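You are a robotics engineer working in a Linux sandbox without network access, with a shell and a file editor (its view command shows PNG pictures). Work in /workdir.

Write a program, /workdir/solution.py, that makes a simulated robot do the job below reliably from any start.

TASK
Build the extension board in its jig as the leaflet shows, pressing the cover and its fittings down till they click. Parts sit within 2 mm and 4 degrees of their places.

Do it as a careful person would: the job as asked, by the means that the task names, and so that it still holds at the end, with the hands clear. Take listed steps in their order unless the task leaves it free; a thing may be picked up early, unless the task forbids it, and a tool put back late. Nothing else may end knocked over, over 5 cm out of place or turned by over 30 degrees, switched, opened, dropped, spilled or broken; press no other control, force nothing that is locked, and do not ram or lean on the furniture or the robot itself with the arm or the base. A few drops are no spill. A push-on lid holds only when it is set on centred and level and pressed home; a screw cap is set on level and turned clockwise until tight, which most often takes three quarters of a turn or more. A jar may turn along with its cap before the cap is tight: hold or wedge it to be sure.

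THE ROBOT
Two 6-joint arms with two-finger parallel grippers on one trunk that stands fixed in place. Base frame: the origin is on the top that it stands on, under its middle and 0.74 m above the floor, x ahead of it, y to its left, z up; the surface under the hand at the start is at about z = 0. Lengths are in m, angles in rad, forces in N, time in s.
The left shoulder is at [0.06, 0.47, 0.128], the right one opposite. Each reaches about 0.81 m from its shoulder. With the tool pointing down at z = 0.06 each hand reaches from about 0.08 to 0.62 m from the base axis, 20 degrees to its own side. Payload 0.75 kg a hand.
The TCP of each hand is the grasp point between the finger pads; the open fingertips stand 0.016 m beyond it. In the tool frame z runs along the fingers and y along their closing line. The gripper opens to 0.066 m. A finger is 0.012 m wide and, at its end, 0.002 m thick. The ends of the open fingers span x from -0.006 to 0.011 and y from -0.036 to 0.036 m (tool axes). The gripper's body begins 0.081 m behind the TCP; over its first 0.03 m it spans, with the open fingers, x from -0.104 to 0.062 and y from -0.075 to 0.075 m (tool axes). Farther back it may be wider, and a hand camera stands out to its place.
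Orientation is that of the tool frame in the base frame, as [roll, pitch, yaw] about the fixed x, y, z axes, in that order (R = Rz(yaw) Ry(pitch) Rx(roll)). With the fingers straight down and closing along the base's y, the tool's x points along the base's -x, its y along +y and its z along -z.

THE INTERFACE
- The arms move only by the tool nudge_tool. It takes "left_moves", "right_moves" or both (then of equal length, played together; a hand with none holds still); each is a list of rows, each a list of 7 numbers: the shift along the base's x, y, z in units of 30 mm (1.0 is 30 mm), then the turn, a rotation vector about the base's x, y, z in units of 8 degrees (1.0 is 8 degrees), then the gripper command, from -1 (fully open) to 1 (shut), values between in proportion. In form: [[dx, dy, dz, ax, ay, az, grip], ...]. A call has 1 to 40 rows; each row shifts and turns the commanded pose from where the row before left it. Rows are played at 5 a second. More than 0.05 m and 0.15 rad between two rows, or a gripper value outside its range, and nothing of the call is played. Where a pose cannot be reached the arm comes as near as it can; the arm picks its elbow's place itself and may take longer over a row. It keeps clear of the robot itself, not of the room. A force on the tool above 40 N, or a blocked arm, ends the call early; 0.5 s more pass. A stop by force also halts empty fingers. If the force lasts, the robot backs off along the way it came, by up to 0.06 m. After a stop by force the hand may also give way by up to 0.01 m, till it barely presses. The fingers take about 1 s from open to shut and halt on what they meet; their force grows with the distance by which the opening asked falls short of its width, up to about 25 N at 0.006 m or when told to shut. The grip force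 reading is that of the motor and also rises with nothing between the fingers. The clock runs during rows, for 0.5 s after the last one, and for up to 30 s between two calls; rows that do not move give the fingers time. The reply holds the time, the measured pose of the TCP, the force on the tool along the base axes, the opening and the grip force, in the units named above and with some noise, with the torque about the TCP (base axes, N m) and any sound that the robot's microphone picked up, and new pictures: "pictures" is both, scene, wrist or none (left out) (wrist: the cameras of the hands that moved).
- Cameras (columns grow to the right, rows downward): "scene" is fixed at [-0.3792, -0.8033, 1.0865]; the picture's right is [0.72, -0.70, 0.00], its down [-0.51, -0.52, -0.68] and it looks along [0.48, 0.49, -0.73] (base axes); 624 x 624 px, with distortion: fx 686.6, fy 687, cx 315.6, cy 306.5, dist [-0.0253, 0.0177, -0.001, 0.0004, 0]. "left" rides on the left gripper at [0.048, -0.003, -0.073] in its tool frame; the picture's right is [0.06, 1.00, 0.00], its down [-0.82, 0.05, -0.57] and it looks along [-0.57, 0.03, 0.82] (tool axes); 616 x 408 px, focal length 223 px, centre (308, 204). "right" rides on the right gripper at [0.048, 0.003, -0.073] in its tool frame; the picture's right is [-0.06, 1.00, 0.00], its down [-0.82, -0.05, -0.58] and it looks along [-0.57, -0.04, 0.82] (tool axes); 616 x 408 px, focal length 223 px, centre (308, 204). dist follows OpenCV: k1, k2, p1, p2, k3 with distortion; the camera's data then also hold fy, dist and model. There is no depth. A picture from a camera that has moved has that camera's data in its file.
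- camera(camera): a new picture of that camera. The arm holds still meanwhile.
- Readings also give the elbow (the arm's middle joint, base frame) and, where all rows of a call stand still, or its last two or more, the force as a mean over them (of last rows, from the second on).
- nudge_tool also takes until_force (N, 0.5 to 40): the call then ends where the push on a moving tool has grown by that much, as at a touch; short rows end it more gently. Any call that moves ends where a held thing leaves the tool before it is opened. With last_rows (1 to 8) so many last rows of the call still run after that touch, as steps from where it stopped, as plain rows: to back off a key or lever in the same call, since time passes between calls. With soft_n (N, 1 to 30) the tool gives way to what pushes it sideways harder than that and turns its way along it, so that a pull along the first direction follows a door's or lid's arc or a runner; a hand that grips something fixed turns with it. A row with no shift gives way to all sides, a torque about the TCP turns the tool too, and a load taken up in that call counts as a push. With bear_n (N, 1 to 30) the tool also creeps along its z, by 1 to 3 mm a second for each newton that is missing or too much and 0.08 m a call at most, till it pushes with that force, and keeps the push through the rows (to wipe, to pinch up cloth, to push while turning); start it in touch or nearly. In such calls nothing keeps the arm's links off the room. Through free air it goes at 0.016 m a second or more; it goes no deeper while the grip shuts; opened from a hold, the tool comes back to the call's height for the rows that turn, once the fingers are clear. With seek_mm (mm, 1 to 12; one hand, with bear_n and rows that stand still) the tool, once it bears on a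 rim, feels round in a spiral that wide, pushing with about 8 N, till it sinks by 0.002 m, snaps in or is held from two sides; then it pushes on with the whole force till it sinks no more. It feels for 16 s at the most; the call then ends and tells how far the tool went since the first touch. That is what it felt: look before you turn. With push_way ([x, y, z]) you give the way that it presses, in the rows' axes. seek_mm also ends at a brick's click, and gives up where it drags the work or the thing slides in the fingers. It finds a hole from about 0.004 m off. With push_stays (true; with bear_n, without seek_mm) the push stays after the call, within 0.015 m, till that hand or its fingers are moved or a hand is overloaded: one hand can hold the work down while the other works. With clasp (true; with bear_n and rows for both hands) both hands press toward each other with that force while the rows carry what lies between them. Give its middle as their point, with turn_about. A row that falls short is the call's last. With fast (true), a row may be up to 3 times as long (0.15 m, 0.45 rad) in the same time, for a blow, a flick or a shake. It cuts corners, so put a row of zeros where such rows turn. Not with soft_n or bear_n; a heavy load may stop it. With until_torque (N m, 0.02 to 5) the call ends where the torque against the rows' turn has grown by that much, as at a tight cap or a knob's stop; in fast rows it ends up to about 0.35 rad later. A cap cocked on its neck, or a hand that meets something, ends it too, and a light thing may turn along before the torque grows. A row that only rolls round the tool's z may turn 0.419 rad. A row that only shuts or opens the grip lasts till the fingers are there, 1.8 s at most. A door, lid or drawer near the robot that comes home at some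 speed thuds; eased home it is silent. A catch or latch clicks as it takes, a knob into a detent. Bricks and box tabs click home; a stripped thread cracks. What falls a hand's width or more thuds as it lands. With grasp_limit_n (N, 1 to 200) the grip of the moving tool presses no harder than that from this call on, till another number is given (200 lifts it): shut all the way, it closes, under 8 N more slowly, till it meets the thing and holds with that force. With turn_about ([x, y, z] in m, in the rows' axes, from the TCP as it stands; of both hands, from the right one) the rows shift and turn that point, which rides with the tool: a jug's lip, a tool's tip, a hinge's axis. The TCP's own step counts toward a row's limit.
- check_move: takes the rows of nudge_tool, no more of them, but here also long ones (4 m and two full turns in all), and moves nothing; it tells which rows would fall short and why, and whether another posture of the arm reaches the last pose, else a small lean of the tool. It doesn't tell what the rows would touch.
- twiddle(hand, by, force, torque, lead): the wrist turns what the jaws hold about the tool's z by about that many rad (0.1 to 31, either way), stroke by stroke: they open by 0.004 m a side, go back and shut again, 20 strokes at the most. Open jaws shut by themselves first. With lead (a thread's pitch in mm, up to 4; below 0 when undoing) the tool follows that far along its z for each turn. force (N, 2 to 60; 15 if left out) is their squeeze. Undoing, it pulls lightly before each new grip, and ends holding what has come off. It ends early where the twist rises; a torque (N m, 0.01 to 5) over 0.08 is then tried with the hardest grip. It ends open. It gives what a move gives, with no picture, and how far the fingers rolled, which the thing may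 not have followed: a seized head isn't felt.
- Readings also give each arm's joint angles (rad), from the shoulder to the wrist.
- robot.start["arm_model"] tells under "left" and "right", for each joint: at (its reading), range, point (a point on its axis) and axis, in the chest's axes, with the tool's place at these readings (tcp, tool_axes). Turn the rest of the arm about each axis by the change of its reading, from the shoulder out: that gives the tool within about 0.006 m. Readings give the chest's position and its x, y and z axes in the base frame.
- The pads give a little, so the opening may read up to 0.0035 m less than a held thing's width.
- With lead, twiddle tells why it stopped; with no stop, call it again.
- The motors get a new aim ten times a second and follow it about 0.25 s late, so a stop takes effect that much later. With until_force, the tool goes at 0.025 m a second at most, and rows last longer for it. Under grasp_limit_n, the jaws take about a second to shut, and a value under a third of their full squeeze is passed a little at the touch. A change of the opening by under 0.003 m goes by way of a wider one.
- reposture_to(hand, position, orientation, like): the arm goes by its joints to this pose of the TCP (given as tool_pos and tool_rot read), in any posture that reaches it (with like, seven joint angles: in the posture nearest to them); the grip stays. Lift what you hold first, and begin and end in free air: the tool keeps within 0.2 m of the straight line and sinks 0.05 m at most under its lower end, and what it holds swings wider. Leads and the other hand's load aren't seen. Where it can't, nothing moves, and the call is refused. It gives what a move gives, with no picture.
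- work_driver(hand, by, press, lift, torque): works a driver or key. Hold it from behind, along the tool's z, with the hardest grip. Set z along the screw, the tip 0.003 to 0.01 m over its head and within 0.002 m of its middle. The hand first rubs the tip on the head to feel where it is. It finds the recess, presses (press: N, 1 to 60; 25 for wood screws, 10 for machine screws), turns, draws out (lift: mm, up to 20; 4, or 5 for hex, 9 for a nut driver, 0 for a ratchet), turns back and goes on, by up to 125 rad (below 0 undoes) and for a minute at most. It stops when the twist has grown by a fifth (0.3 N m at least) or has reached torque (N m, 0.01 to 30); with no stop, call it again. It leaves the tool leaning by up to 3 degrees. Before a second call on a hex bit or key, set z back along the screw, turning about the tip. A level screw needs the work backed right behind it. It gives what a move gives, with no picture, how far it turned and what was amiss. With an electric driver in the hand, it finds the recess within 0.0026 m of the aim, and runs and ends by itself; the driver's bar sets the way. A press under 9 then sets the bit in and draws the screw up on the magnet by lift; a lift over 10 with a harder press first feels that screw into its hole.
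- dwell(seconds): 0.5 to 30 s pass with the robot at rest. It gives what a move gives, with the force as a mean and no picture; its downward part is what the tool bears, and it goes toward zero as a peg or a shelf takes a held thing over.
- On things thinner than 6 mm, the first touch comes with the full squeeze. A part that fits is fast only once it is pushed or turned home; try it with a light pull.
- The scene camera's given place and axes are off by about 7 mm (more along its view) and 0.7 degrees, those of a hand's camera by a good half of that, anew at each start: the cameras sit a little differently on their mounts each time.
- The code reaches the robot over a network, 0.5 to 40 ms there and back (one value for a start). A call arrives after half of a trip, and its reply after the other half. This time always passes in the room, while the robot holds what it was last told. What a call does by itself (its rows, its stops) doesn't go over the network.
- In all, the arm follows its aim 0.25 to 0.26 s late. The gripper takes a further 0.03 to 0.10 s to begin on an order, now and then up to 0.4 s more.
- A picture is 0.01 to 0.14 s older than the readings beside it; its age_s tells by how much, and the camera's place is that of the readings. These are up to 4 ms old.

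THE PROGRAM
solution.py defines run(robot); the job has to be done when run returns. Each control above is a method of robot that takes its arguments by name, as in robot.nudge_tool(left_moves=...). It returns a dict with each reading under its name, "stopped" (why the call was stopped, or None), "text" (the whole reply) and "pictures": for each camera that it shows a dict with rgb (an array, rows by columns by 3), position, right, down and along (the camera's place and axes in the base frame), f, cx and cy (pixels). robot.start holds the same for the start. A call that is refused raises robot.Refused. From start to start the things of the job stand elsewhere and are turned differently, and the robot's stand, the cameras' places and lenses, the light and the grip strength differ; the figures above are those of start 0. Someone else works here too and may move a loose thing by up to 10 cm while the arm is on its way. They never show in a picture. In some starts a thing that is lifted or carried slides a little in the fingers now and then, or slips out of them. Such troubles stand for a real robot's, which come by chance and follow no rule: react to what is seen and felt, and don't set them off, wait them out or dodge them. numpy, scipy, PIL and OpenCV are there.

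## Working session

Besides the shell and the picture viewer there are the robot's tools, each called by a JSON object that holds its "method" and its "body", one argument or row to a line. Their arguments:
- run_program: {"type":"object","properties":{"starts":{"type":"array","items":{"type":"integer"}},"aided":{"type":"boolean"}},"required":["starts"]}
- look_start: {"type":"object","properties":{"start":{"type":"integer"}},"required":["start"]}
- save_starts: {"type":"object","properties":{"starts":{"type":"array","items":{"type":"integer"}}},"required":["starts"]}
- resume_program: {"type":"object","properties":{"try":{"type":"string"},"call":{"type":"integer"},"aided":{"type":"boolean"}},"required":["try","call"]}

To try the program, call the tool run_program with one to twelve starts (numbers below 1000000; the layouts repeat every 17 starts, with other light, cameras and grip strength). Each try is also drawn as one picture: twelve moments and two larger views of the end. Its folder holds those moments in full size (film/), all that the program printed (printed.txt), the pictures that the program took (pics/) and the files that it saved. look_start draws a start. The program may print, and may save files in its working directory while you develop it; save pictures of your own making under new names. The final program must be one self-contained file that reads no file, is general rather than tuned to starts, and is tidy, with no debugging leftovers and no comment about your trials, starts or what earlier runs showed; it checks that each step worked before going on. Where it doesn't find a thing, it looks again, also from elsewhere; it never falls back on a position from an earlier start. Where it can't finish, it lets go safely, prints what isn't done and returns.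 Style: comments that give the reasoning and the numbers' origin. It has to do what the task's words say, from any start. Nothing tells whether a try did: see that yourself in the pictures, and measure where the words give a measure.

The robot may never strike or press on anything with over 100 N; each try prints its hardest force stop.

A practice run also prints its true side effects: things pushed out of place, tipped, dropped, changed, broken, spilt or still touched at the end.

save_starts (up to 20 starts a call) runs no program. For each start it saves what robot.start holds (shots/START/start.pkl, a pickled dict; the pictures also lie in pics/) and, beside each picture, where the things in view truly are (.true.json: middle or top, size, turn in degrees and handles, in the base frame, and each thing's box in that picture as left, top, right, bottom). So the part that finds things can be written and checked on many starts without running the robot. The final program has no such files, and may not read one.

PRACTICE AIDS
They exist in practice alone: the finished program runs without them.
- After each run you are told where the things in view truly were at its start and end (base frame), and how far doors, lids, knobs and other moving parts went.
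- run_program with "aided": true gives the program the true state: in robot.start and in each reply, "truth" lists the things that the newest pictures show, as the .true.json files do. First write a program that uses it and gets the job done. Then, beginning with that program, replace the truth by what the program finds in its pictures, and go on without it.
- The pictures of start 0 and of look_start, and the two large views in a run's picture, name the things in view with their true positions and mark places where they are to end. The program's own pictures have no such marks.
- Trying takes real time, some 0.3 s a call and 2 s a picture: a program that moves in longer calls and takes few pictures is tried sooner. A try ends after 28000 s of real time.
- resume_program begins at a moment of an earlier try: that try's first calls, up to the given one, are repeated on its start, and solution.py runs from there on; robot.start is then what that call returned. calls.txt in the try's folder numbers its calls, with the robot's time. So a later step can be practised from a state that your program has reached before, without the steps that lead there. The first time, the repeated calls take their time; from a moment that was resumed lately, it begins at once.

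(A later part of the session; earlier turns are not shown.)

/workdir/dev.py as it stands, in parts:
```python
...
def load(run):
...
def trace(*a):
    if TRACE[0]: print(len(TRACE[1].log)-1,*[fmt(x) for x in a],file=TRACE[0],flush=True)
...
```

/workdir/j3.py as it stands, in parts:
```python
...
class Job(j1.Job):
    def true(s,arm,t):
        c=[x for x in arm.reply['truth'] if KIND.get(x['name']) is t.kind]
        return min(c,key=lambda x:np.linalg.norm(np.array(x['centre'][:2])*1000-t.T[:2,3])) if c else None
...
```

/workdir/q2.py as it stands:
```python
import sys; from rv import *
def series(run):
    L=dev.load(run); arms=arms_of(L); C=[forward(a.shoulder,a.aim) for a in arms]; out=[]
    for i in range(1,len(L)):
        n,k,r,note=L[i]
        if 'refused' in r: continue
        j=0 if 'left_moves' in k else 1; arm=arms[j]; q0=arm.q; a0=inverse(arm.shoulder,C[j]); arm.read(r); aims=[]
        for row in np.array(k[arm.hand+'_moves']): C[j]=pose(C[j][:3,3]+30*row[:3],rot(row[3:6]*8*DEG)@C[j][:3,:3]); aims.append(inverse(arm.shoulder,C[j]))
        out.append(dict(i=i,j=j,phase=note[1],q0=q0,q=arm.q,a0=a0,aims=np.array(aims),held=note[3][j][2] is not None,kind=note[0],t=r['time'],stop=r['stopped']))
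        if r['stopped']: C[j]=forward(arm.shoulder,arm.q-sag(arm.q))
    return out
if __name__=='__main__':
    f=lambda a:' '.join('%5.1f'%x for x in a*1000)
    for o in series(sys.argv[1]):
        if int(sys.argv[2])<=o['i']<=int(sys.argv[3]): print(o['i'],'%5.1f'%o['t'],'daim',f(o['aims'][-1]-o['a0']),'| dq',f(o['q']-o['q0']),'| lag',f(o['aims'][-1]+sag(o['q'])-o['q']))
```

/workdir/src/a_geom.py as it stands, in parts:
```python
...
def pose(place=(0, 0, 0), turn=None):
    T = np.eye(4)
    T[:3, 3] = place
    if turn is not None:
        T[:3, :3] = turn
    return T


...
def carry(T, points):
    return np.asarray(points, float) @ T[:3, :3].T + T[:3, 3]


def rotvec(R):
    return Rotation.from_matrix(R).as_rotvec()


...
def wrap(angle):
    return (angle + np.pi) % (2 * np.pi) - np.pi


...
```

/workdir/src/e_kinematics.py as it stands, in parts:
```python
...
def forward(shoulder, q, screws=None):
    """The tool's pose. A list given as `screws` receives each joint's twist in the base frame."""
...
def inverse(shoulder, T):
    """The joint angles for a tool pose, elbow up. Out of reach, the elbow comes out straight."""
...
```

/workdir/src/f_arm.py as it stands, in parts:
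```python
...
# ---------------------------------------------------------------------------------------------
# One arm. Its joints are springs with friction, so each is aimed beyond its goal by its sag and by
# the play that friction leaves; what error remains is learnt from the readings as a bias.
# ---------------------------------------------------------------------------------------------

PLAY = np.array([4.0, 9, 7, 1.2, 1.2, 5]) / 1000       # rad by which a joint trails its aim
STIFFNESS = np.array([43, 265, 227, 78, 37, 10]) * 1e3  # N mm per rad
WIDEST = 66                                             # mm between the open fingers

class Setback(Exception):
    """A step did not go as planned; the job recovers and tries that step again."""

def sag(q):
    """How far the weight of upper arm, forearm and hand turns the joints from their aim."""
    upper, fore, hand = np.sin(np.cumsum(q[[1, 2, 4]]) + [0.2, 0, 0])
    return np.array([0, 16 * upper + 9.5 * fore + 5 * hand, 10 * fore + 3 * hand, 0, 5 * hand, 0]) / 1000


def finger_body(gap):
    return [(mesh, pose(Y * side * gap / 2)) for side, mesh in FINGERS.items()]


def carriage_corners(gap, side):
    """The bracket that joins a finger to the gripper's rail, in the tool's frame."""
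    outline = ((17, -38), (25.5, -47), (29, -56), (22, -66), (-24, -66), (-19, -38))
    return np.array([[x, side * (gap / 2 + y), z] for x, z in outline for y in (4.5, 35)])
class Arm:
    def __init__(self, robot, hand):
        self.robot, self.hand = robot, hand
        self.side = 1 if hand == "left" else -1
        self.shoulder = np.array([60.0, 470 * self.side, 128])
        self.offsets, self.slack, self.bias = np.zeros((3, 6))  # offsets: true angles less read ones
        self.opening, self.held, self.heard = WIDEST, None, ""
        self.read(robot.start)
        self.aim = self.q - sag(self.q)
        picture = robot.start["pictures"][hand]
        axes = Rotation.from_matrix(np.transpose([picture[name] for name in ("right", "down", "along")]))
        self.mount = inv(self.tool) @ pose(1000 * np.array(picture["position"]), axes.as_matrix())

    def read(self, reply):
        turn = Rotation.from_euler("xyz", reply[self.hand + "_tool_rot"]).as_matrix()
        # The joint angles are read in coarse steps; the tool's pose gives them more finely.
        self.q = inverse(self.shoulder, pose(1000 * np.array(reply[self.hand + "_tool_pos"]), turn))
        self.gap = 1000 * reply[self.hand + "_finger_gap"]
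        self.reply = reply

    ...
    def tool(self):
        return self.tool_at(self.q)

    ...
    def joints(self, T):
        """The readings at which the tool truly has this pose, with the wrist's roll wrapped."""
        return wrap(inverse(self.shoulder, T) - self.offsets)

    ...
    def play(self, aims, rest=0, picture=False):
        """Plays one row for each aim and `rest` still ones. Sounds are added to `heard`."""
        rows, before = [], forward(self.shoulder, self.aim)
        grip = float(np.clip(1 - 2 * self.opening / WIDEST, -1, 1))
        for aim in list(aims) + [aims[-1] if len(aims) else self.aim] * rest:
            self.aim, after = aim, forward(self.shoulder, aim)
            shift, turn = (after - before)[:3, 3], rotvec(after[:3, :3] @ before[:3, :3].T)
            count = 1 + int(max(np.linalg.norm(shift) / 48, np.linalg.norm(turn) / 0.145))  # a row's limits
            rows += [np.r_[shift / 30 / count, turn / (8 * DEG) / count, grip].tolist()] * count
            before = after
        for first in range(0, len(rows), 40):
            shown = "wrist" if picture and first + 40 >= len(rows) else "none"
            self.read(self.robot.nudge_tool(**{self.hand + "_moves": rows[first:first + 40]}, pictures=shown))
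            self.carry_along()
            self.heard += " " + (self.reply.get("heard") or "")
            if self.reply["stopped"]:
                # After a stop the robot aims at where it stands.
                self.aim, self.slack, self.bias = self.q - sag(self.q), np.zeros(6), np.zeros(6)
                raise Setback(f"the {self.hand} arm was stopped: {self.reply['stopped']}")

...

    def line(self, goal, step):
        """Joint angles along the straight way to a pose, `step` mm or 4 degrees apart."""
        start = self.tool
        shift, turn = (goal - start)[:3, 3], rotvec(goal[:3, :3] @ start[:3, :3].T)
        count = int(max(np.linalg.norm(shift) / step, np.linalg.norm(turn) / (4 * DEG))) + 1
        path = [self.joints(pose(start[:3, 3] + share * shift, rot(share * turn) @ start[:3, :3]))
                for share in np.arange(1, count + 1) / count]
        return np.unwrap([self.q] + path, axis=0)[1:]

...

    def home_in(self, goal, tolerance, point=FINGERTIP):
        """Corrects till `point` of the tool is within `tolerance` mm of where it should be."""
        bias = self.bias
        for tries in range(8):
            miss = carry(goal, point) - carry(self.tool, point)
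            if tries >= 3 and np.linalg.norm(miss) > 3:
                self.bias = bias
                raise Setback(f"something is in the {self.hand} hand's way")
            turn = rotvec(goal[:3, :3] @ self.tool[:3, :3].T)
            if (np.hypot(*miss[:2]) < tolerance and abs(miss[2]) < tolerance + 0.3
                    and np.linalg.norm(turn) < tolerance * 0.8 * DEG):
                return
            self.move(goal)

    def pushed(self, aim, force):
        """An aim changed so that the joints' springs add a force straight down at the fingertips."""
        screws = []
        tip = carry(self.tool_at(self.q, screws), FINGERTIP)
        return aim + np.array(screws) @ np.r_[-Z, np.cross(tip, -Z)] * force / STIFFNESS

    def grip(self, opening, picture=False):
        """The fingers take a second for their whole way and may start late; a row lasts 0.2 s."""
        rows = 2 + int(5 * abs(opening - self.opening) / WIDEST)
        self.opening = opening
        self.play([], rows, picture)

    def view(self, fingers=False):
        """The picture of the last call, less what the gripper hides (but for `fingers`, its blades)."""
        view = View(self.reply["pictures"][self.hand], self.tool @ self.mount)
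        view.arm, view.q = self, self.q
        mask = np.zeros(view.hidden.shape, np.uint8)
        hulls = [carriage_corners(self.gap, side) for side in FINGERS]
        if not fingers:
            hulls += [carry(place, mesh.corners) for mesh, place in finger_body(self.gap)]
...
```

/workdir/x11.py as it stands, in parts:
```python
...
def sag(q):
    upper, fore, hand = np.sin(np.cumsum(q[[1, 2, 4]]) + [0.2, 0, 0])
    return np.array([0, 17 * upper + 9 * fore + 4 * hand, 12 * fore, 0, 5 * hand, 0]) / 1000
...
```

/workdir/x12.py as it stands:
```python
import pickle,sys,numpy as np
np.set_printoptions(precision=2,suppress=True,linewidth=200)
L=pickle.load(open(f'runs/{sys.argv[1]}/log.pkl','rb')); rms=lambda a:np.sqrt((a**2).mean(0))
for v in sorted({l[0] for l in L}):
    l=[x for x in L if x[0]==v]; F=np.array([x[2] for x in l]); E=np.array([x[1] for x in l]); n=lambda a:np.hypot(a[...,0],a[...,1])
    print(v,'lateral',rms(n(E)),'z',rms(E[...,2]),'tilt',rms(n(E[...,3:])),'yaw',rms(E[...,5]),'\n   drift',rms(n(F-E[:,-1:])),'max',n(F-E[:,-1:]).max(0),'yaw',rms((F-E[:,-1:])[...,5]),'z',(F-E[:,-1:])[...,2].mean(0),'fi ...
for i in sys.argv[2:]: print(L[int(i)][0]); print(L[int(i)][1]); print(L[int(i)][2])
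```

{"method": "run_program", "body": {
  "starts": [5],
  "aided": true
}}

```text
start 5: the program ran to its end; ended at 830 s after 432 calls; force stops 0; side effects: none; picture: runs/016_start5/film.png
truly, at the start (base frame, m): white lower shell middle [0.331, 0.301, 0.011], turned -93.0 degrees; red contact strip middle [0.134, -0.303, 0.012], turned 90.0 degrees; green contact strip middle [0.363, -0.375, 0.017], turned -90.0 degrees; black contact strip middle [0.421, -0.517, 0.012], turned 180.0 degrees; terminal block middle [0.519, 0.222, 0.01], turned -2.0 degrees; blue cover middle [0.429, -0.075, 0.014], turned 86.0 degrees; socket insert middle [0.545, -0.38, 0.01], turned 5.0 degrees; socket insert middle [0.434, -0.278, 0.01], turned -86.0 degrees; socket insert middle [0.451, -0.381, 0.01], turned 62.0 degrees; socket insert middle [0.506, -0.564, 0.01], turned -86.0 degrees; switch module middle [0.199, 0.234, 0.011], turned -130.0 degrees; fuse holder middle [0.207, 0.136, 0.011], turned -52.0 degrees; pilot lens middle [0.524, 0.336, 0.01], turned -61.0 degrees; leaflet middle [0.601, -0.04, 0.133], turned -87.0 degrees; strip stand middle [0.33, -0.375, 0.006], turned -90.0 degrees; small parts stand middle [0.405, 0.295, 0.007], turned -90.0 degrees
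truly, at the end (base frame, m): white lower shell middle [0.331, 0.301, 0.011], turned -93.0 degrees; red contact strip middle [0.134, -0.303, 0.012], turned 90.0 degrees; green contact strip middle [0.363, -0.375, 0.017], turned -90.0 degrees; black contact strip middle [0.421, -0.517, 0.012], turned 180.0 degrees; terminal block middle [0.519, 0.222, 0.01], turned -2.0 degrees; blue cover middle [0.429, -0.075, 0.014], turned 86.0 degrees; socket insert middle [0.545, -0.38, 0.01], turned 5.0 degrees; socket insert middle [0.434, -0.278, 0.01], turned -86.0 degrees; socket insert middle [0.451, -0.381, 0.01], turned 62.0 degrees; socket insert middle [0.506, -0.564, 0.01], turned -86.0 degrees; switch module middle [0.199, 0.234, 0.011], turned -130.0 degrees; fuse holder middle [0.207, 0.136, 0.011], turned -52.0 degrees; pilot lens middle [0.524, 0.336, 0.01], turned -61.0 degrees; small parts stand middle [0.405, 0.295, 0.007], turned -90.0 degrees; strip stand middle [0.33, -0.375, 0.006], turned -90.0 degrees; leaflet middle [0.601, -0.04, 0.133], turned -87.0 degrees
```

```bash
cd /workdir && python x12.py 016_start5
```

```text
0 lateral [1.2  0.61 0.68 0.68 0.65] z [2.64 0.58 0.65 0.61 0.49] tilt [4.1  3.17 2.96 2.77 2.75] yaw [9.36 2.73 3.76 3.05 3.93] 
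   drift [0.73 0.64] max [1.21 1.17] yaw [1.22 1.22] z [-2.68 -8.67] first mean z -2.3
1 lateral [1.13 0.52 0.44 0.6  0.5 ] z [2.5  1.31 0.96 0.46 0.99] tilt [3.91 4.83 2.97 2.71 3.34] yaw [10.    2.09  2.4   1.46  1.36] 
   drift [0.37 0.61] max [0.82 1.41] yaw [0.29 0.5 ] z [-2.39 -7.51] first mean z -2.11
2 lateral [1.12 0.65 0.57 0.62 0.7 ] z [2.39 0.9  0.58 0.57 0.61] tilt [5.25 3.37 3.77 4.05 4.04] yaw [8.98 2.81 2.9  3.03 3.08] 
   drift [0.54 0.71] max [1.18 1.49] yaw [0.29 0.41] z [-2.55 -8.25] first mean z -2.05
3 lateral [1.39 0.71 0.61 0.46 0.43] z [2.26 1.41 1.05 0.5  0.5 ] tilt [4.21 3.99 4.14 4.19 4.05] yaw [10.39  3.59  2.05  3.36  2.23] 
   drift [0.4 0.5] max [0.78 0.78] yaw [2.18 2.18] z [-2.26 -7.73] first mean z -1.85
```

```bash
cd /workdir && export OMP_NUM_THREADS=1 OPENBLAS_NUM_THREADS=1 && python - <<'E'
from q2 import *
f=lambda a:' '.join('%5.1f'%x for x in a*1000)
S=series('012_start18'); k=[i for i,o in enumerate(S) if o['stop']]
for i in k:
    print(S[i]['i'],S[i]['stop'],S[i]['j'],'sag',f(sag(S[i]['q'])))
    for o in S[i:i+14]: print(o['i'],o['phase'][:6],o['j'],'daim',f(o['aims'][-1]-o['a0']),'| lag',f(o['aims'][-1]+sag(o['q'])-o['q']))
for run in ('011_start7','011_start9'):
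    L=dev.load(run)
    for i,(n,k,r,note) in enumerate(L):
        if 'refused' in r or r.get('stopped') or (i and len(r['text'].split('time:')[0])>3): print(run,i,n,r.get('refused') or r.get('stopped'),r.get('text','').split('time:')[0][:200])
E
grep -E ' (seat|EV|==)' runs/012_start18/trace.txt | cut -c1-150
```

```text
202 stopped in row 12 (right hand): the held thing left the tool; the commanded pose is now the measured one 1 sag   0.0  19.7   9.7   0.0   0.0   0.0
202 carry 1 daim 682.8 383.1 -738.0 -87.6 316.2 -109.3 | lag 309.8 155.0 -323.8 -42.7 144.1  -6.7
203 open 1 daim   0.0   0.0   0.0   0.0   0.0   0.0 | lag   1.4   2.2  -4.1  -0.7   3.7  -0.5
204 open 1 daim  -1.4 -31.6 -54.7   1.5  69.6  -7.8 | lag  -0.6   8.2 -26.8   2.4  13.5  -3.1
205 hover 1 daim -46.3 -90.4 257.8  47.7 -132.4 -148.3 | lag  -2.9   5.7  -3.3   3.5   3.9   0.8
206 close 1 daim   0.3  75.7  62.1   1.5 -115.8   2.6 | lag  -1.6  35.9 -14.2   3.7  13.5   3.0
207 descen 1 daim   0.1  15.5 -16.3   0.8  -7.6  13.3 | lag  -2.1  32.1 -25.3   3.9   9.1   5.8
208 descen 1 daim   0.1  14.8  23.7   0.3 -22.7 -13.4 | lag  -1.6  34.3 -12.6   3.0  13.9  -4.0
209 descen 1 daim   0.4   4.9   1.1  -0.4  -2.1  -1.2 | lag  -1.4  31.6  -9.5   2.1   4.3  -5.2
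210 descen 1 daim   0.2 -19.0   1.4  -3.1  -3.2  -1.2 | lag  -1.9  12.8  -8.5   4.1   1.6  -7.5
211 descen 1 daim  -0.2  -0.8   1.2   4.7  -3.2  -1.9 | lag  -1.4  12.3  -7.6   5.8  -0.8  -4.2
212 descen 1 daim   0.2  -0.7   1.0   0.5  -3.2  11.2 | lag  -1.5  11.5  -7.8   6.9   8.1  -1.8
213 descen 1 daim  -0.0  -0.8   0.3   0.9   5.6 -14.1 | lag  -1.3  10.9  -8.0   4.3   1.6  -7.8
214 descen 1 daim   0.2  -0.6  -0.0  -3.7  -5.6  10.8 | lag  -0.6  10.6  -7.5  -0.5   2.6   5.0
215 descen 1 daim   0.0   0.0   0.0   0.0   0.0   0.0 | lag  -2.0  11.5  -8.6   4.2   7.7   3.2
011_start7 198 nudge_tool row 1 steps farther than a row can; nothing moved 
011_start9 473 nudge_tool row 1 steps farther than a row can; nothing moved 
16 == shell 70.50
39 seat shell 0.61 [1.2 -0.2 0.2 -0.6 0.3 0.1] False
39 == red strip 106.80
62 seat red strip 0.37 [-0.2 -0.1 -0.9 -0.1 -0.3 0.1] False
62 == green strip 113.70
79 seat green strip 0.37 [-0.4 -0.5 -0.7 -0.6 1.2 0.4] False
79 == black strip 113.70
104 seat black strip 0.36 [0.2 -0.3 0.8 0.5 -0.2 0.2] False
104 == terminal block 113.70
127 EV blocked terminal block
134 EV blocked terminal block
144 EV blocked terminal block
159 seat terminal block 0.44 [-0.3 1.8 3.6 3.9 -0.2 -0.3] False
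159 == cover 295.30
188 seat cover 0.37 [-0.0 -0.6 0.6 -1.7 0.2 -0.0] False
188 == socket 302.30
202 EV setback socket carry the right arm was stopped: stopped in row 12 (right hand): the held thing left the tool; the commanded pose is now the mea
204 == socket 302.30
237 seat socket 0.65 [-0.8 -0.5 1.4 -0.8 3.0 0.2] False
237 == socket 302.30
250 EV setback socket insert something is in the right hand's way      
252 == socket 302.30
270 EV setback socket insert something is in the right hand's way   snap   
272 == socket 302.30
277 EV setback socket descend something is in the right hand's way   snap          
278 == socket 302.30
291 EV slid
295 EV setback socket insert something is in the right hand's way      
297 == socket 302.30
298 EV setback socket hover the socket is not where it was         
299 == socket 302.30
304 EV setback socket descend something is in the right hand's way               
```

```bash
cd /workdir && cp -r src old/src2 && python - <<'E'
s=open('src/f_arm.py').read()
def sub(a,b):
    global s
    assert s.count(a)==1,(s.count(a),a); s=s.replace(a,b)
def between(a,b,new):
    global s
    i=s.index(a); j=s.index(b,i); s=s[:i]+new+s[j:]
between("# One arm.","STIFFNESS","""# One arm. Its joints are springs with friction, so each is aimed beyond its goal by its sag and by
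# what friction holds back. Rows only shift the robot's aim, so `aim` is an estimate of it, which
# every miss corrects.
# ---------------------------------------------------------------------------------------------

DESCENT = np.array([1, 1, 1, 0, -1, 1])                 # the way each joint turns in a fine approach
""")
between("def sag(q):","def finger_body",'''def sag(q):
    """How far the weight of upper arm, forearm and hand turns the joints from their aim."""
    upper, fore, hand = np.sin(np.cumsum(q[[1, 2, 4]]) + [0.2, 0, 0])
    return np.array([0, 17 * upper + 9 * fore + 4 * hand, 12 * fore, 0, 5 * hand, 0]) / 1000


def aim_for(q, ways):
    """The aim that brings the joints to q, turning these ways. Friction grows with the load."""
    friction = np.array([4, 3, 5, 2, 1.5, 6]) / 1000 + np.abs(sag(q)) * [0, 0.45, 0.25, 0, 0, 0]
    return q - sag(q) + ways * friction


''')
sub("self.offsets, self.slack, self.bias = np.zeros((3, 6))  # offsets: true angles less read ones",
    "self.offsets = np.zeros(6)  # the true angles less the read ones\n        self.ways = np.zeros(6)     # the way in which each joint has turned last")
between("                # After a stop","    def line(",'''                # The robot now aims at where it was stopped, and the arm settles round that.
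                why = self.reply["stopped"]
                self.read(self.robot.dwell(seconds=1))
                self.aim, self.ways = self.q - sag(self.q), np.zeros(6)
                raise Setback(f"the {self.hand} arm was {why}")

    def learn(self, wanted, share):
        """Friction explains a miss of 0.02 rad at most; more than that is a touch."""
        self.aim = self.aim - share * np.clip(wrap(wanted - self.q), -0.02, 0.02)

    def follow(self, path, picture=False):
        """Moves through free air along joint angles, a row for each. It ends 2 mm or so off."""
        aims = []
        for before, q in zip([self.q, *path], path):
            self.ways = np.where(np.abs(q - before) > 0.002, np.sign(q - before), self.ways)
            aims.append(aim_for(q, self.ways))
        self.play(aims, 1 + picture, picture)
        self.learn(path[-1], 0.3)

''')
between("    def home_in(","    def pushed(",'''    def home_in(self, goal, tolerance, point=FINGERTIP):
        """Brings `point` of the tool to within `tolerance` mm of its place at a pose in free air.

        Small corrections are lost in the friction, but a whole approach repeats to 0.3 mm. So the
        aim backs off upward and sideways till every joint has turned round, and comes again.
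        """
        q, self.ways = self.joints(goal), DESCENT
        end = forward(self.shoulder, aim_for(q, DESCENT))
        back = 15 * Z + 0.016 * np.cross(end[:3, 3] - self.shoulder, Z)
        for tries in range(7):
            self.play([inverse(self.shoulder, pose(share * back) @ end)
                       for share in (1, 1, 0.67, 0.42, 0.2, 0.07, 0)], 1)
            self.learn(q, 0.7)
            miss = carry(goal, point) - carry(self.tool, point)
            turn = np.linalg.norm(rotvec(goal[:3, :3] @ self.tool[:3, :3].T) * [0.5, 0.5, 1])
            trace('home', miss, turn / DEG)  #dev
            if max(np.hypot(*miss[:2]), abs(miss[2]) - 0.7, turn / (0.7 * DEG)) < tolerance + 0.04 * tries:
                break

    def lower(self, depth):
        """Goes straight down by `depth` mm and tells how many are left if something stops it.

        The aim leads by 6 mm at most, which presses with about 5 N.
        """
        top, start, asked, went = self.tool[2, 3], forward(self.shoulder, self.aim), 0, 0
        while depth - went > 0.4 and asked - went < 4.5:
            step = min(depth - went + 0.2, 6 - (asked - went))
            sunk = asked + np.linspace(0, step, int(step / 1.5) + 2)[1:]
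            self.play([inverse(self.shoulder, pose(-Z * s) @ start) for s in sunk], 1)
            asked, went = asked + step, top - self.tool[2, 3]
        return depth - went

''')
open('src/f_arm.py','w').write(s)
E
sed -n 1,30p src/f_arm.py; python - <<'E'
import json
t=json.load(open('/workdir/shots/0/pics/000_scene.true.json')); print({k:(v if k!='things' else v[:2]) for k,v in t.items()})
E
```

```text
from e_kinematics import *
#<
# ---------------------------------------------------------------------------------------------
# One arm. Its joints are springs with friction, so each is aimed beyond its goal by its sag and by
# what friction holds back. Rows only shift the robot's aim, so `aim` is an estimate of it, which
# every miss corrects.
# ---------------------------------------------------------------------------------------------

DESCENT = np.array([1, 1, 1, 0, -1, 1])                 # the way each joint turns in a fine approach
STIFFNESS = np.array([43, 265, 227, 78, 37, 10]) * 1e3  # N mm per rad
WIDEST = 66                                             # mm between the open fingers


class Setback(Exception):
    """A step did not go as planned; the job recovers and tries that step again."""


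def sag(q):
    """How far the weight of upper arm, forearm and hand turns the joints from their aim."""
    upper, fore, hand = np.sin(np.cumsum(q[[1, 2, 4]]) + [0.2, 0, 0])
    return np.array([0, 17 * upper + 9 * fore + 4 * hand, 12 * fore, 0, 5 * hand, 0]) / 1000


def aim_for(q, ways):
    """The aim that brings the joints to q, turning these ways. Friction grows with the load."""
    friction = np.array([4, 3, 5, 2, 1.5, 6]) / 1000 + np.abs(sag(q)) * [0, 0.45, 0.25, 0, 0, 0]
    return q - sag(q) + ways * friction


def finger_body(gap):
{'time_s': 0.0, 'things': [{'name': 'white lower shell', 'centre': [0.281, 0.282, 0.011], 'size': [0.265, 0.058, 0.022], 'yaw': -90.0, 'tilt': 0, 'foot_top_z': [0.0, 0.022], 'box': [144, 205, 230, 274]}, {'name': 'red contact strip', 'centre': [0.29, -0.361, 0.017], 'size': [0.176, 0.008, 0.023], 'yaw': -87.0, 'tilt': 0, 'foot_top_z': [0.005, 0.028], 'box': [357, 368, 432, 420]}]}
```

```bash
cd /workdir && ls -la . src && wc -l src/* && cat src/f_arm.py
```

```text
.:
total 292
drwxr-xr-x 10 agent agent 4096 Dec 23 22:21 .
drwxr-xr-x 22 root  root  4096 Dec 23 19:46 ..
drwxr-xr-x  2 agent agent 4096 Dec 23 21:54 __pycache__
-rw-r--r--  1 agent agent 2411 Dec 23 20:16 b1.py
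-rw-r--r--  1 agent agent  768 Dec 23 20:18 b2.py
-rw-r--r--  1 agent agent 2049 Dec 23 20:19 b3.py
-rw-r--r--  1 agent agent  838 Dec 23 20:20 b4.py
-rw-r--r--  1 agent agent  484 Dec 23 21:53 build.py
-rw-r--r--  1 agent agent 2569 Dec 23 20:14 bundle.py
-rw-r--r--  1 agent agent 1274 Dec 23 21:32 c1.py
-rw-r--r--  1 agent agent  665 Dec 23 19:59 crop.py
-rw-r--r--  1 agent agent 1024 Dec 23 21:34 d1.py
-rw-r--r--  1 agent agent 1782 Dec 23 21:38 d2.py
-rw-r--r--  1 agent agent  815 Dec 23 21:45 d3.py
-rw-r--r--  1 agent agent  818 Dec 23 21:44 d4.py
-rw-r--r--  1 agent agent  789 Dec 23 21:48 d5.py
-rw-r--r--  1 agent agent 2080 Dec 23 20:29 data.py
-rw-r--r--  1 agent agent 2271 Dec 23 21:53 dev.py
-rw-r--r--  1 agent agent 2633 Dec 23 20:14 f1.py
-rw-r--r--  1 agent agent 1065 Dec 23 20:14 f2.py
-rw-r--r--  1 agent agent  681 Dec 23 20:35 g1.py
-rw-r--r--  1 agent agent 1080 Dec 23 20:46 g2.py
-rw-r--r--  1 agent agent 2376 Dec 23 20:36 g3.py
-rw-r--r--  1 agent agent  715 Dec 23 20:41 g4.py
-rw-r--r--  1 agent agent 7049 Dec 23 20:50 j1.py
-rw-r--r--  1 agent agent 1469 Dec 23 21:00 j2.py
-rw-r--r--  1 agent agent 7148 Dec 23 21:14 j3.py
-rw-r--r--  1 agent agent 1139 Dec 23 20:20 k1.py
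-rw-r--r--  1 agent agent 2232 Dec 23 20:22 k2.py
-rw-r--r--  1 agent agent  949 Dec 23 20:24 k3.py
-rw-r--r--  1 agent agent  637 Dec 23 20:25 k4.py
-rw-r--r--  1 agent agent 1362 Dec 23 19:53 kin0.py
-rw-r--r--  1 agent agent 1301 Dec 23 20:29 l1.py
-rw-r--r--  1 agent agent 2053 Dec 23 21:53 lay.py
-rw-r--r--  1 agent agent  317 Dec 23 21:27 m1.py
-rw-r--r--  1 agent agent  440 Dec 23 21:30 m2.py
-rw-r--r--  1 agent agent  576 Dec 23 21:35 m3.py
-rw-r--r--  1 agent agent  598 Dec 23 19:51 mont.py
drwxr-xr-x  4 agent agent 4096 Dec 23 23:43 old
-rw-r--r--  1 agent agent  898 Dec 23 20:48 p1.py
drwxr-xr-x  2 agent agent 4096 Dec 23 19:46 pics
-rw-r--r--  1 agent agent 5677 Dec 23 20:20 pm.py
-rw-r--r--  1 agent agent  555 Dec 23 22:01 q1.py
-rw-r--r--  1 agent agent 1040 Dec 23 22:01 q2.py
drwxr-xr-x 28 agent agent 4096 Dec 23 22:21 runs
-rw-r--r--  1 agent agent  634 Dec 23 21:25 rv.py
-rw-r--r--  1 agent agent  602 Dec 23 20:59 s1.py
drwxr-xr-x 19 agent agent 4096 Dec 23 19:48 shots
-rw-r--r--  1 agent agent 2520 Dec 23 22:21 solution.py
drwxr-xr-x  3 agent agent 4096 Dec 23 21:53 src
drwxr-xr-x  3 agent agent 4096 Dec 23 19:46 start0
-rw-r--r--  1 agent agent 1042 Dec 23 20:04 t1.py
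-rw-r--r--  1 agent agent  588 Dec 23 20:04 t2.py
-rw-r--r--  1 agent agent 1378 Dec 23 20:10 t3.py
drwxr-xr-x  2 agent agent 4096 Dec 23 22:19 v
-rw-r--r--  1 agent agent 2483 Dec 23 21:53 vis.py
-rw-r--r--  1 agent agent 1323 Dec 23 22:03 x1.py
-rw-r--r--  1 agent agent  526 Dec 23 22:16 x10.py
-rw-r--r--  1 agent agent 2520 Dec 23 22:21 x11.py
-rw-r--r--  1 agent agent  698 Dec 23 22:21 x12.py
-rw-r--r--  1 agent agent 1504 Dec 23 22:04 x2.py
-rw-r--r--  1 agent agent  513 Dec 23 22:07 x3.py
-rw-r--r--  1 agent agent  378 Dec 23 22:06 x4.py
-rw-r--r--  1 agent agent 1393 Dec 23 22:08 x5.py
-rw-r--r--  1 agent agent 1254 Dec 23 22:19 x5r.py
-rw-r--r--  1 agent agent 1944 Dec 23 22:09 x6.py
-rw-r--r--  1 agent agent 1945 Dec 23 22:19 x6r.py
-rw-r--r--  1 agent agent 2740 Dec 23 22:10 x7.py
-rw-r--r--  1 agent agent  682 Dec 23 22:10 x8.py
-rw-r--r--  1 agent agent 1951 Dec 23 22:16 x9.py

src:
total 124
drwxr-xr-x  3 agent agent  4096 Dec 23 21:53 .
drwxr-xr-x 10 agent agent  4096 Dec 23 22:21 ..
drwxr-xr-x  2 agent agent  4096 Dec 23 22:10 __pycache__
-rw-r--r--  1 agent agent  1736 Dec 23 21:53 a_geom.py
-rw-r--r--  1 agent agent  4086 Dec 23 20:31 b_mesh.py
-rw-r--r--  1 agent agent  8933 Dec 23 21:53 c_models.py
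-rw-r--r--  1 agent agent 13542 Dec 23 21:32 d_vision.py
-rw-r--r--  1 agent agent  2089 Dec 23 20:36 e_kinematics.py
-rw-r--r--  1 agent agent  9783 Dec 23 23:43 f_arm.py
-rw-r--r--  1 agent agent  3859 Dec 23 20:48 g_calibration.py
-rw-r--r--  1 agent agent 10448 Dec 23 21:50 h_room.py
-rw-r--r--  1 agent agent 12590 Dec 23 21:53 i_search.py
-rw-r--r--  1 agent agent 11054 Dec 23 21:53 j_lookout.py
-rw-r--r--  1 agent agent 13760 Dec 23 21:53 k_job.py
      0 src/__pycache__
     74 src/a_geom.py
     84 src/b_mesh.py
    188 src/c_models.py
    247 src/d_vision.py
     38 src/e_kinematics.py
    191 src/f_arm.py
     70 src/g_calibration.py
    214 src/h_room.py
    198 src/i_search.py
    199 src/j_lookout.py
    300 src/k_job.py
   1803 totalwc: src/__pycache__: Is a directory
```

```bash
cd /workdir && cat src/k_job.py
```

```text
from j_lookout import *
#<
# ---------------------------------------------------------------------------------------------
# The job
# ---------------------------------------------------------------------------------------------

CELLS = np.stack(np.meshgrid(np.arange(-10, 670, 25), np.arange(-725, 740, 25), [10.0]), -1).reshape(-1, 3)
WORKABLE = 40  # a transfer that costs more would come within a millimetre or so of something


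class Job:
    def __init__(self, robot):
        self.arms, self.room = [Arm(robot, hand) for hand in ("left", "right")], Room()
        self.lookout, self.active = Lookout(self.arms, self.room), None
        self.unseen = np.ones(len(CELLS))  # how much each cell of the table is worth another look
        self.latest = {}                   # each arm's last picture with nothing in its hand
        self.phase = 'start'  #dev

    # Getting about ---------------------------------------------------------------------------

    def travel(self, arm, goal, picture=False):
        if self.active not in (None, arm):
            self.park(self.active)
        self.active = arm
        points, skip = hand_points(arm.gap if arm.held else max(arm.gap, arm.opening)), []
        if arm.held:
            thing, in_tool = arm.held
            points, skip = np.vstack([points, carry(in_tool, load_points(thing.kind))]), [thing]
        arm.follow(plan_way(arm, arm.within_reach(goal), self.room.obstacles(skip), points), picture)

    def park(self, arm):
        """Straight ahead of its own base, an arm is clear of the other one and of the leaflet."""
        self.travel(arm, pose((290, 480 * arm.side, 200), DOWN))
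        self.active = None

    def rise(self, arm, height, picture=False):
        arm.move(arm.within_reach(raised(arm.tool, height)), picture=picture)

    # Looking ---------------------------------------------------------------------------------

    def coverage(self, camera, view):
        """How well each cell shows from there, with the gripper in the picture as in `view`."""
        uv = view.project(carry(inv(camera), CELLS))
        shown = np.mean([view.shows(uv + step) for step in ((0, 25), (0, -25), (25, 0), (-25, 0))], 0)
        return shown ** 2 * command(camera, CELLS) ** 2

    def look(self, arm, target=None):
        view = self.latest[arm] = arm.view()
        self.lookout.observe(view, target)
        self.unseen *= 1 - 0.8 * self.coverage(view.camera, view)
        return view

    def explore(self):
        """Takes the picture that shows most of what has been seen least."""
        self.phase = 'explore'  #dev
        obstacles, options = self.room.obstacles(), []
        # Till the leaflet is found, the hands stay farther back than they started.
        front = 600 if self.room.loose(LEAFLET) else 280
        for arm, waist, radius, yaw in itertools.product(
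                self.arms, range(-90, 31, 15), (230, 330, 430), range(0, 360, 45)):
            place = arm.shoulder * [1, 1, 0] + rot(Z * waist * DEG * arm.side) @ [radius, 0, 230]
            T = pose(place, rot(Z * yaw * DEG) @ DOWN)
            if place[0] < front and place[1] * arm.side > 60 and arm.spare(T) > 0.1:
                worth = self.unseen @ self.coverage(T @ arm.mount, self.latest[arm])
                options.append((worth * (1 if arm is self.active else 0.6), arm, T))
        for _, arm, T in sorted(options, key=lambda option: -option[0]):
            if obstacles.gaps(carry(T, hand_points(WIDEST))).min() > NEAR - 1:
                self.travel(arm, T, picture=True)
                self.look(arm)
                return

    def miss(self, place):
        """A thing has gone from this place: it was moved by up to 100 mm, or has fallen and bounced."""
        distance = np.linalg.norm((CELLS - place)[:, :2], axis=1)
        self.unseen = np.maximum(self.unseen, 0.02 + 5 * np.exp(-0.5 * (distance / 80) ** 2))

    def lacking(self, kinds):
        return [kind for kind in kinds if sum(thing.kind is kind for thing in self.room.things) < COUNTS[kind]]

    def survey(self):
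        for arm in self.arms:
            self.lookout.see_fingers(arm)
            self.look(arm)
            for opening in (40, 14):
                arm.grip(opening, picture=True)
                self.lookout.see_fingers(arm)
            self.latest[arm] = arm.view()
        for arm in self.arms:
            self.park(arm)
        for _ in range(20):
            if not self.lacking([JIG, LEAFLET]):
                break
            self.explore()
        else:
            raise Setback("the jig or the leaflet cannot be found")
        jig = self.lookout.jig
        for arm in self.arms:
            # Close views of the jig from two sides tie both arms to it.
            self.phase = 'jig'  #dev
            for aside, height, yaw in ((150, 190, 20), (130, 140, 70)):
                T = pose(jig.T[:3, 3] + [-20, aside * arm.side, height], rot(-Z * yaw * DEG * arm.side) @ DOWN)
                self.travel(arm, T, picture=True)
                self.look(arm)
        jig.seat = np.eye(4)
        for _ in range(16):
            if not self.lacking([kind for kind, _ in STEPS]):
                break
            self.explore()

    # Picking up ------------------------------------------------------------------------------

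    def plan(self, thing, place):
        turns = [flat(0, 0, 0, 2 * np.pi * k / thing.kind.turns) for k in range(thing.kind.turns)]
        jig = self.lookout.jig.T
        return plan_transfer(self.arms, thing, [jig @ place @ turn for turn in turns], self.room.obstacles([thing]))

    def choose(self, kind, place):
        for _ in range(25):
            things = sorted(self.room.loose(kind), key=lambda thing: -thing.merit)[:COUNTS[kind]]
            if things:
                # Of several, the most awkward goes first, while there is most room round its place.
                costs = [self.plan(thing, place)[0] for thing in things]
                return things[np.argmax([cost if cost < WORKABLE else -min(cost, 1e9) for cost in costs])]
            self.explore()
        raise Setback(f"the {kind.name} cannot be found")

    def sight(self, arm, thing):
        """Looks at a thing that is about to be taken; returns its pose as measured from here."""
        place = thing.T[:3, 3]
        view = self.look(arm, thing)
        if thing not in self.room.things or thing.sighting[1] is not view.q:
            self.room.things = [other for other in self.room.things if other is not thing]
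            self.miss(place)
            raise Setback(f"the {thing.kind.name} is not where it was")
        T = view.camera @ thing.sighting[2]
        return flat(*T[:3, 3], yaw_of(T)) if thing.rest.upright else T

    def pick(self, thing, place):
        kind, hovering = thing.kind, None
        above = kind.top - kind.grip_at[2]
        self.phase = 'hover'  #dev
        for _ in range(4):
            cost, *plan = self.plan(thing, place)
            if cost == np.inf:
                raise Setback(f"the {kind.name} is out of reach")
            arm, grasp, opening, target = plan
            trace('plan', kind.name, arm.hand, cost, opening, thing.T[:3, 3], tw(inv(pose(turn=DOWN)) @ grasp.tool))  #dev
            goal = arm.within_reach(raised(thing.T @ grasp.tool, above + 50))
            off = to_twist(inv(goal) @ arm.tool)
            if hovering is arm and np.linalg.norm(off[:3]) < 25 and np.linalg.norm(off[3:]) < 15 * DEG:
                break
            arm.opening, hovering = opening, arm
            self.travel(arm, goal, picture=True)
            self.sight(arm, thing)
        if cost > WORKABLE:
            raise Setback(f"there is no room to take the {kind.name}")
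        self.phase = 'close'  #dev
        arm.opening = opening
        arm.move(arm.within_reach(raised(thing.T @ grasp.tool, above + 8)), picture=True)
        T = self.sight(arm, thing)
        self.phase = 'descend'  #dev
        arm.home_in(raised(T @ grasp.tool, above + 3), 1)
        arm.move(raised(T @ grasp.tool, 2), 5)
        arm.home_in(T @ grasp.tool, 0.7)
        arm.grip(0, picture=True)
        trace('grasp', arm.gap, tw(inv(T @ grasp.tool) @ arm.tool), T[2, 3] - thing.T[2, 3])  #dev
        if abs(arm.gap + 1 - grasp.width) > 2.5:  # the pads give by about 1 mm
            raise Setback(f"the {kind.name} is not between the fingers")
        in_tool = inv(arm.tool) @ T
        arm.held = thing, pose(-Y * carry(in_tool, kind.grip_at)[1]) @ in_tool  # the fingers centre it
        thing.sighting, thing.distance = None, np.inf
        self.lookout.see_in_hand(arm.view())  #dev
        self.phase = 'lift'  #dev
        self.rise(arm, 35, picture=True)
        self.lookout.see_in_hand(arm.view())
        return arm, inv(self.lookout.jig.T) @ target

    # Building in -----------------------------------------------------------------------------

    def insert(self, arm, place):
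        thing, jig = arm.held[0], self.lookout.jig
        kind, stop = thing.kind, 2.5 * thing.kind.clicks

        def over(height):
            return raised(jig.T @ place, height) @ inv(arm.held[1])

        def error():
            return to_twist(inv(jig.T @ place) @ thing.T)

        def take_aim():
            view = arm.view()
            self.lookout.see_in_hand(view)
            return self.lookout.register(view)

        self.phase = 'carry'  #dev
        self.travel(arm, over(kind.depth + 25), picture=True)
        take_aim()
        for shift in ((0, 0), (0, 0), (0, 0.8), (0, -0.8), (0.8, 0), (-0.8, 0)):
            self.phase = 'near'  #dev
            arm.move(over(kind.depth + 4), picture=True)
            take_aim()
            self.phase = 'insert'  #dev
            nudge = pose(jig.T[:3, :3] @ np.r_[shift, 0])
            arm.home_in(nudge @ over(kind.depth + 2), 0.5, arm.held[1][:3, 3])
            trace('over', tw(inv(jig.T @ place) @ thing.T))  #dev
            for height in (kind.depth - 3, stop):
                arm.play(arm.aims_for(arm.line(nudge @ over(height), 2)), 1)
                trace('in', tw(inv(jig.T @ place) @ thing.T), arm.heard.split())  #dev
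            if error()[2] > stop + 1.5 or not kind.clicks:
                aim = arm.aim
                arm.play([arm.pushed(aim, 3)], 2)
                trace('pushed', tw(inv(jig.T @ place) @ thing.T), arm.heard.split())  #dev
                arm.play([aim], 1)
            if error()[2] < kind.depth - 3:
                return
            trace('EV blocked', kind.name)  #dev
        raise Setback(f"the {kind.name} does not go in")

    def let_go(self, arm):
        self.phase = 'open'  #dev
        arm.opening, arm.held = arm.gap, None
        arm.grip(min(arm.gap + 1 + LET_GO, WIDEST))

    def press(self, arm, thing):
        """Presses on a part with the shut fingers, ever harder, till it is heard to snap in."""
        self.phase = 'press'  #dev
        top = carry(thing.T, [-16 * (thing.kind is COVER), 0, thing.kind.top])  # a bar between two windows
        touch = pose(top, arm.tool[:3, :3]) @ pose(-FINGERTIP)
        arm.grip(0)
        arm.home_in(raised(touch, 8), 1)
        arm.play(arm.aims_for(arm.line(raised(touch, 2), 2)), 1)
        aim = arm.aim
        for force in (3, 7, 11, 16, 0, 7, 16, 22):
            arm.play([arm.pushed(aim, force)], 2)
            trace('press', force, carry(inv(thing.T) @ arm.tool, FINGERTIP) - [0, 0, thing.kind.top], arm.heard.split())  #dev
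            if latched(arm.heard):
                break
        arm.play([aim], 1)
        arm.move(arm.within_reach(raised(touch, 35)), picture=True)

    def build_in(self, kind, place):
        thing = self.choose(kind, place)
        arm, place = self.pick(thing, place)
        arm.heard = ""
        self.insert(arm, place)
        self.let_go(arm)
        thing.seat, thing.T = place, self.lookout.jig.T @ place
        self.phase = 'leave'  #dev
        self.rise(arm, kind.top - kind.grip_at[2] + 15, picture=True)
        if kind.clicks and not latched(arm.heard):
            self.press(arm, thing)
        self.phase = 'verify'  #dev
        view = arm.view()
        self.lookout.register(view)
        seen = inv(view.camera) @ thing.T  #dev
        fit = fit_body(view, kind.body, seen, spread(1.5, 1.5), self.lookout.scene(view, [thing]))  #dev
        trace('seat', kind.name, fit.quality, tw(inv(seen) @ fit.T), kind.clicks and not latched(arm.heard) and 'EV nosnap')  #dev

    def recover(self):
        self.phase = 'recover'  #dev
        arm = self.active
        if arm is None:
            return
        if arm.held:
            thing = arm.held[0]
            self.room.things.remove(thing)
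            self.miss(thing.T[:3, 3])
        if arm.opening == 0:
            self.let_go(arm)
        self.rise(arm, max(110 - arm.tool[2, 3], 5), picture=True)
        self.look(arm)

    def run(self):
        self.survey()
        for kind, place in STEPS:
            for _ in range(6):
                trace('==', kind.name, self.arms[0].reply['time'])  #dev
                self.kind = kind.name  #dev
                try:
                    self.build_in(kind, place)
                    break
                except Setback as setback:
                    trace('EV setback', kind.name, self.phase, setback, self.active and self.active.heard)  #dev
                    self.recover()
            else:
                print(f"Not done: the {kind.name} and the steps after it.")
                break
        if self.active:
            self.park(self.active)


def latched(heard):
    """A catch snaps as it takes, and pops if it lets go again."""
    return heard.rfind("snap") > heard.rfind("pop")


def run(robot):
    return devrun(robot, Job)  #dev
    Job(robot).run()
from dev import devrun  #dev
```

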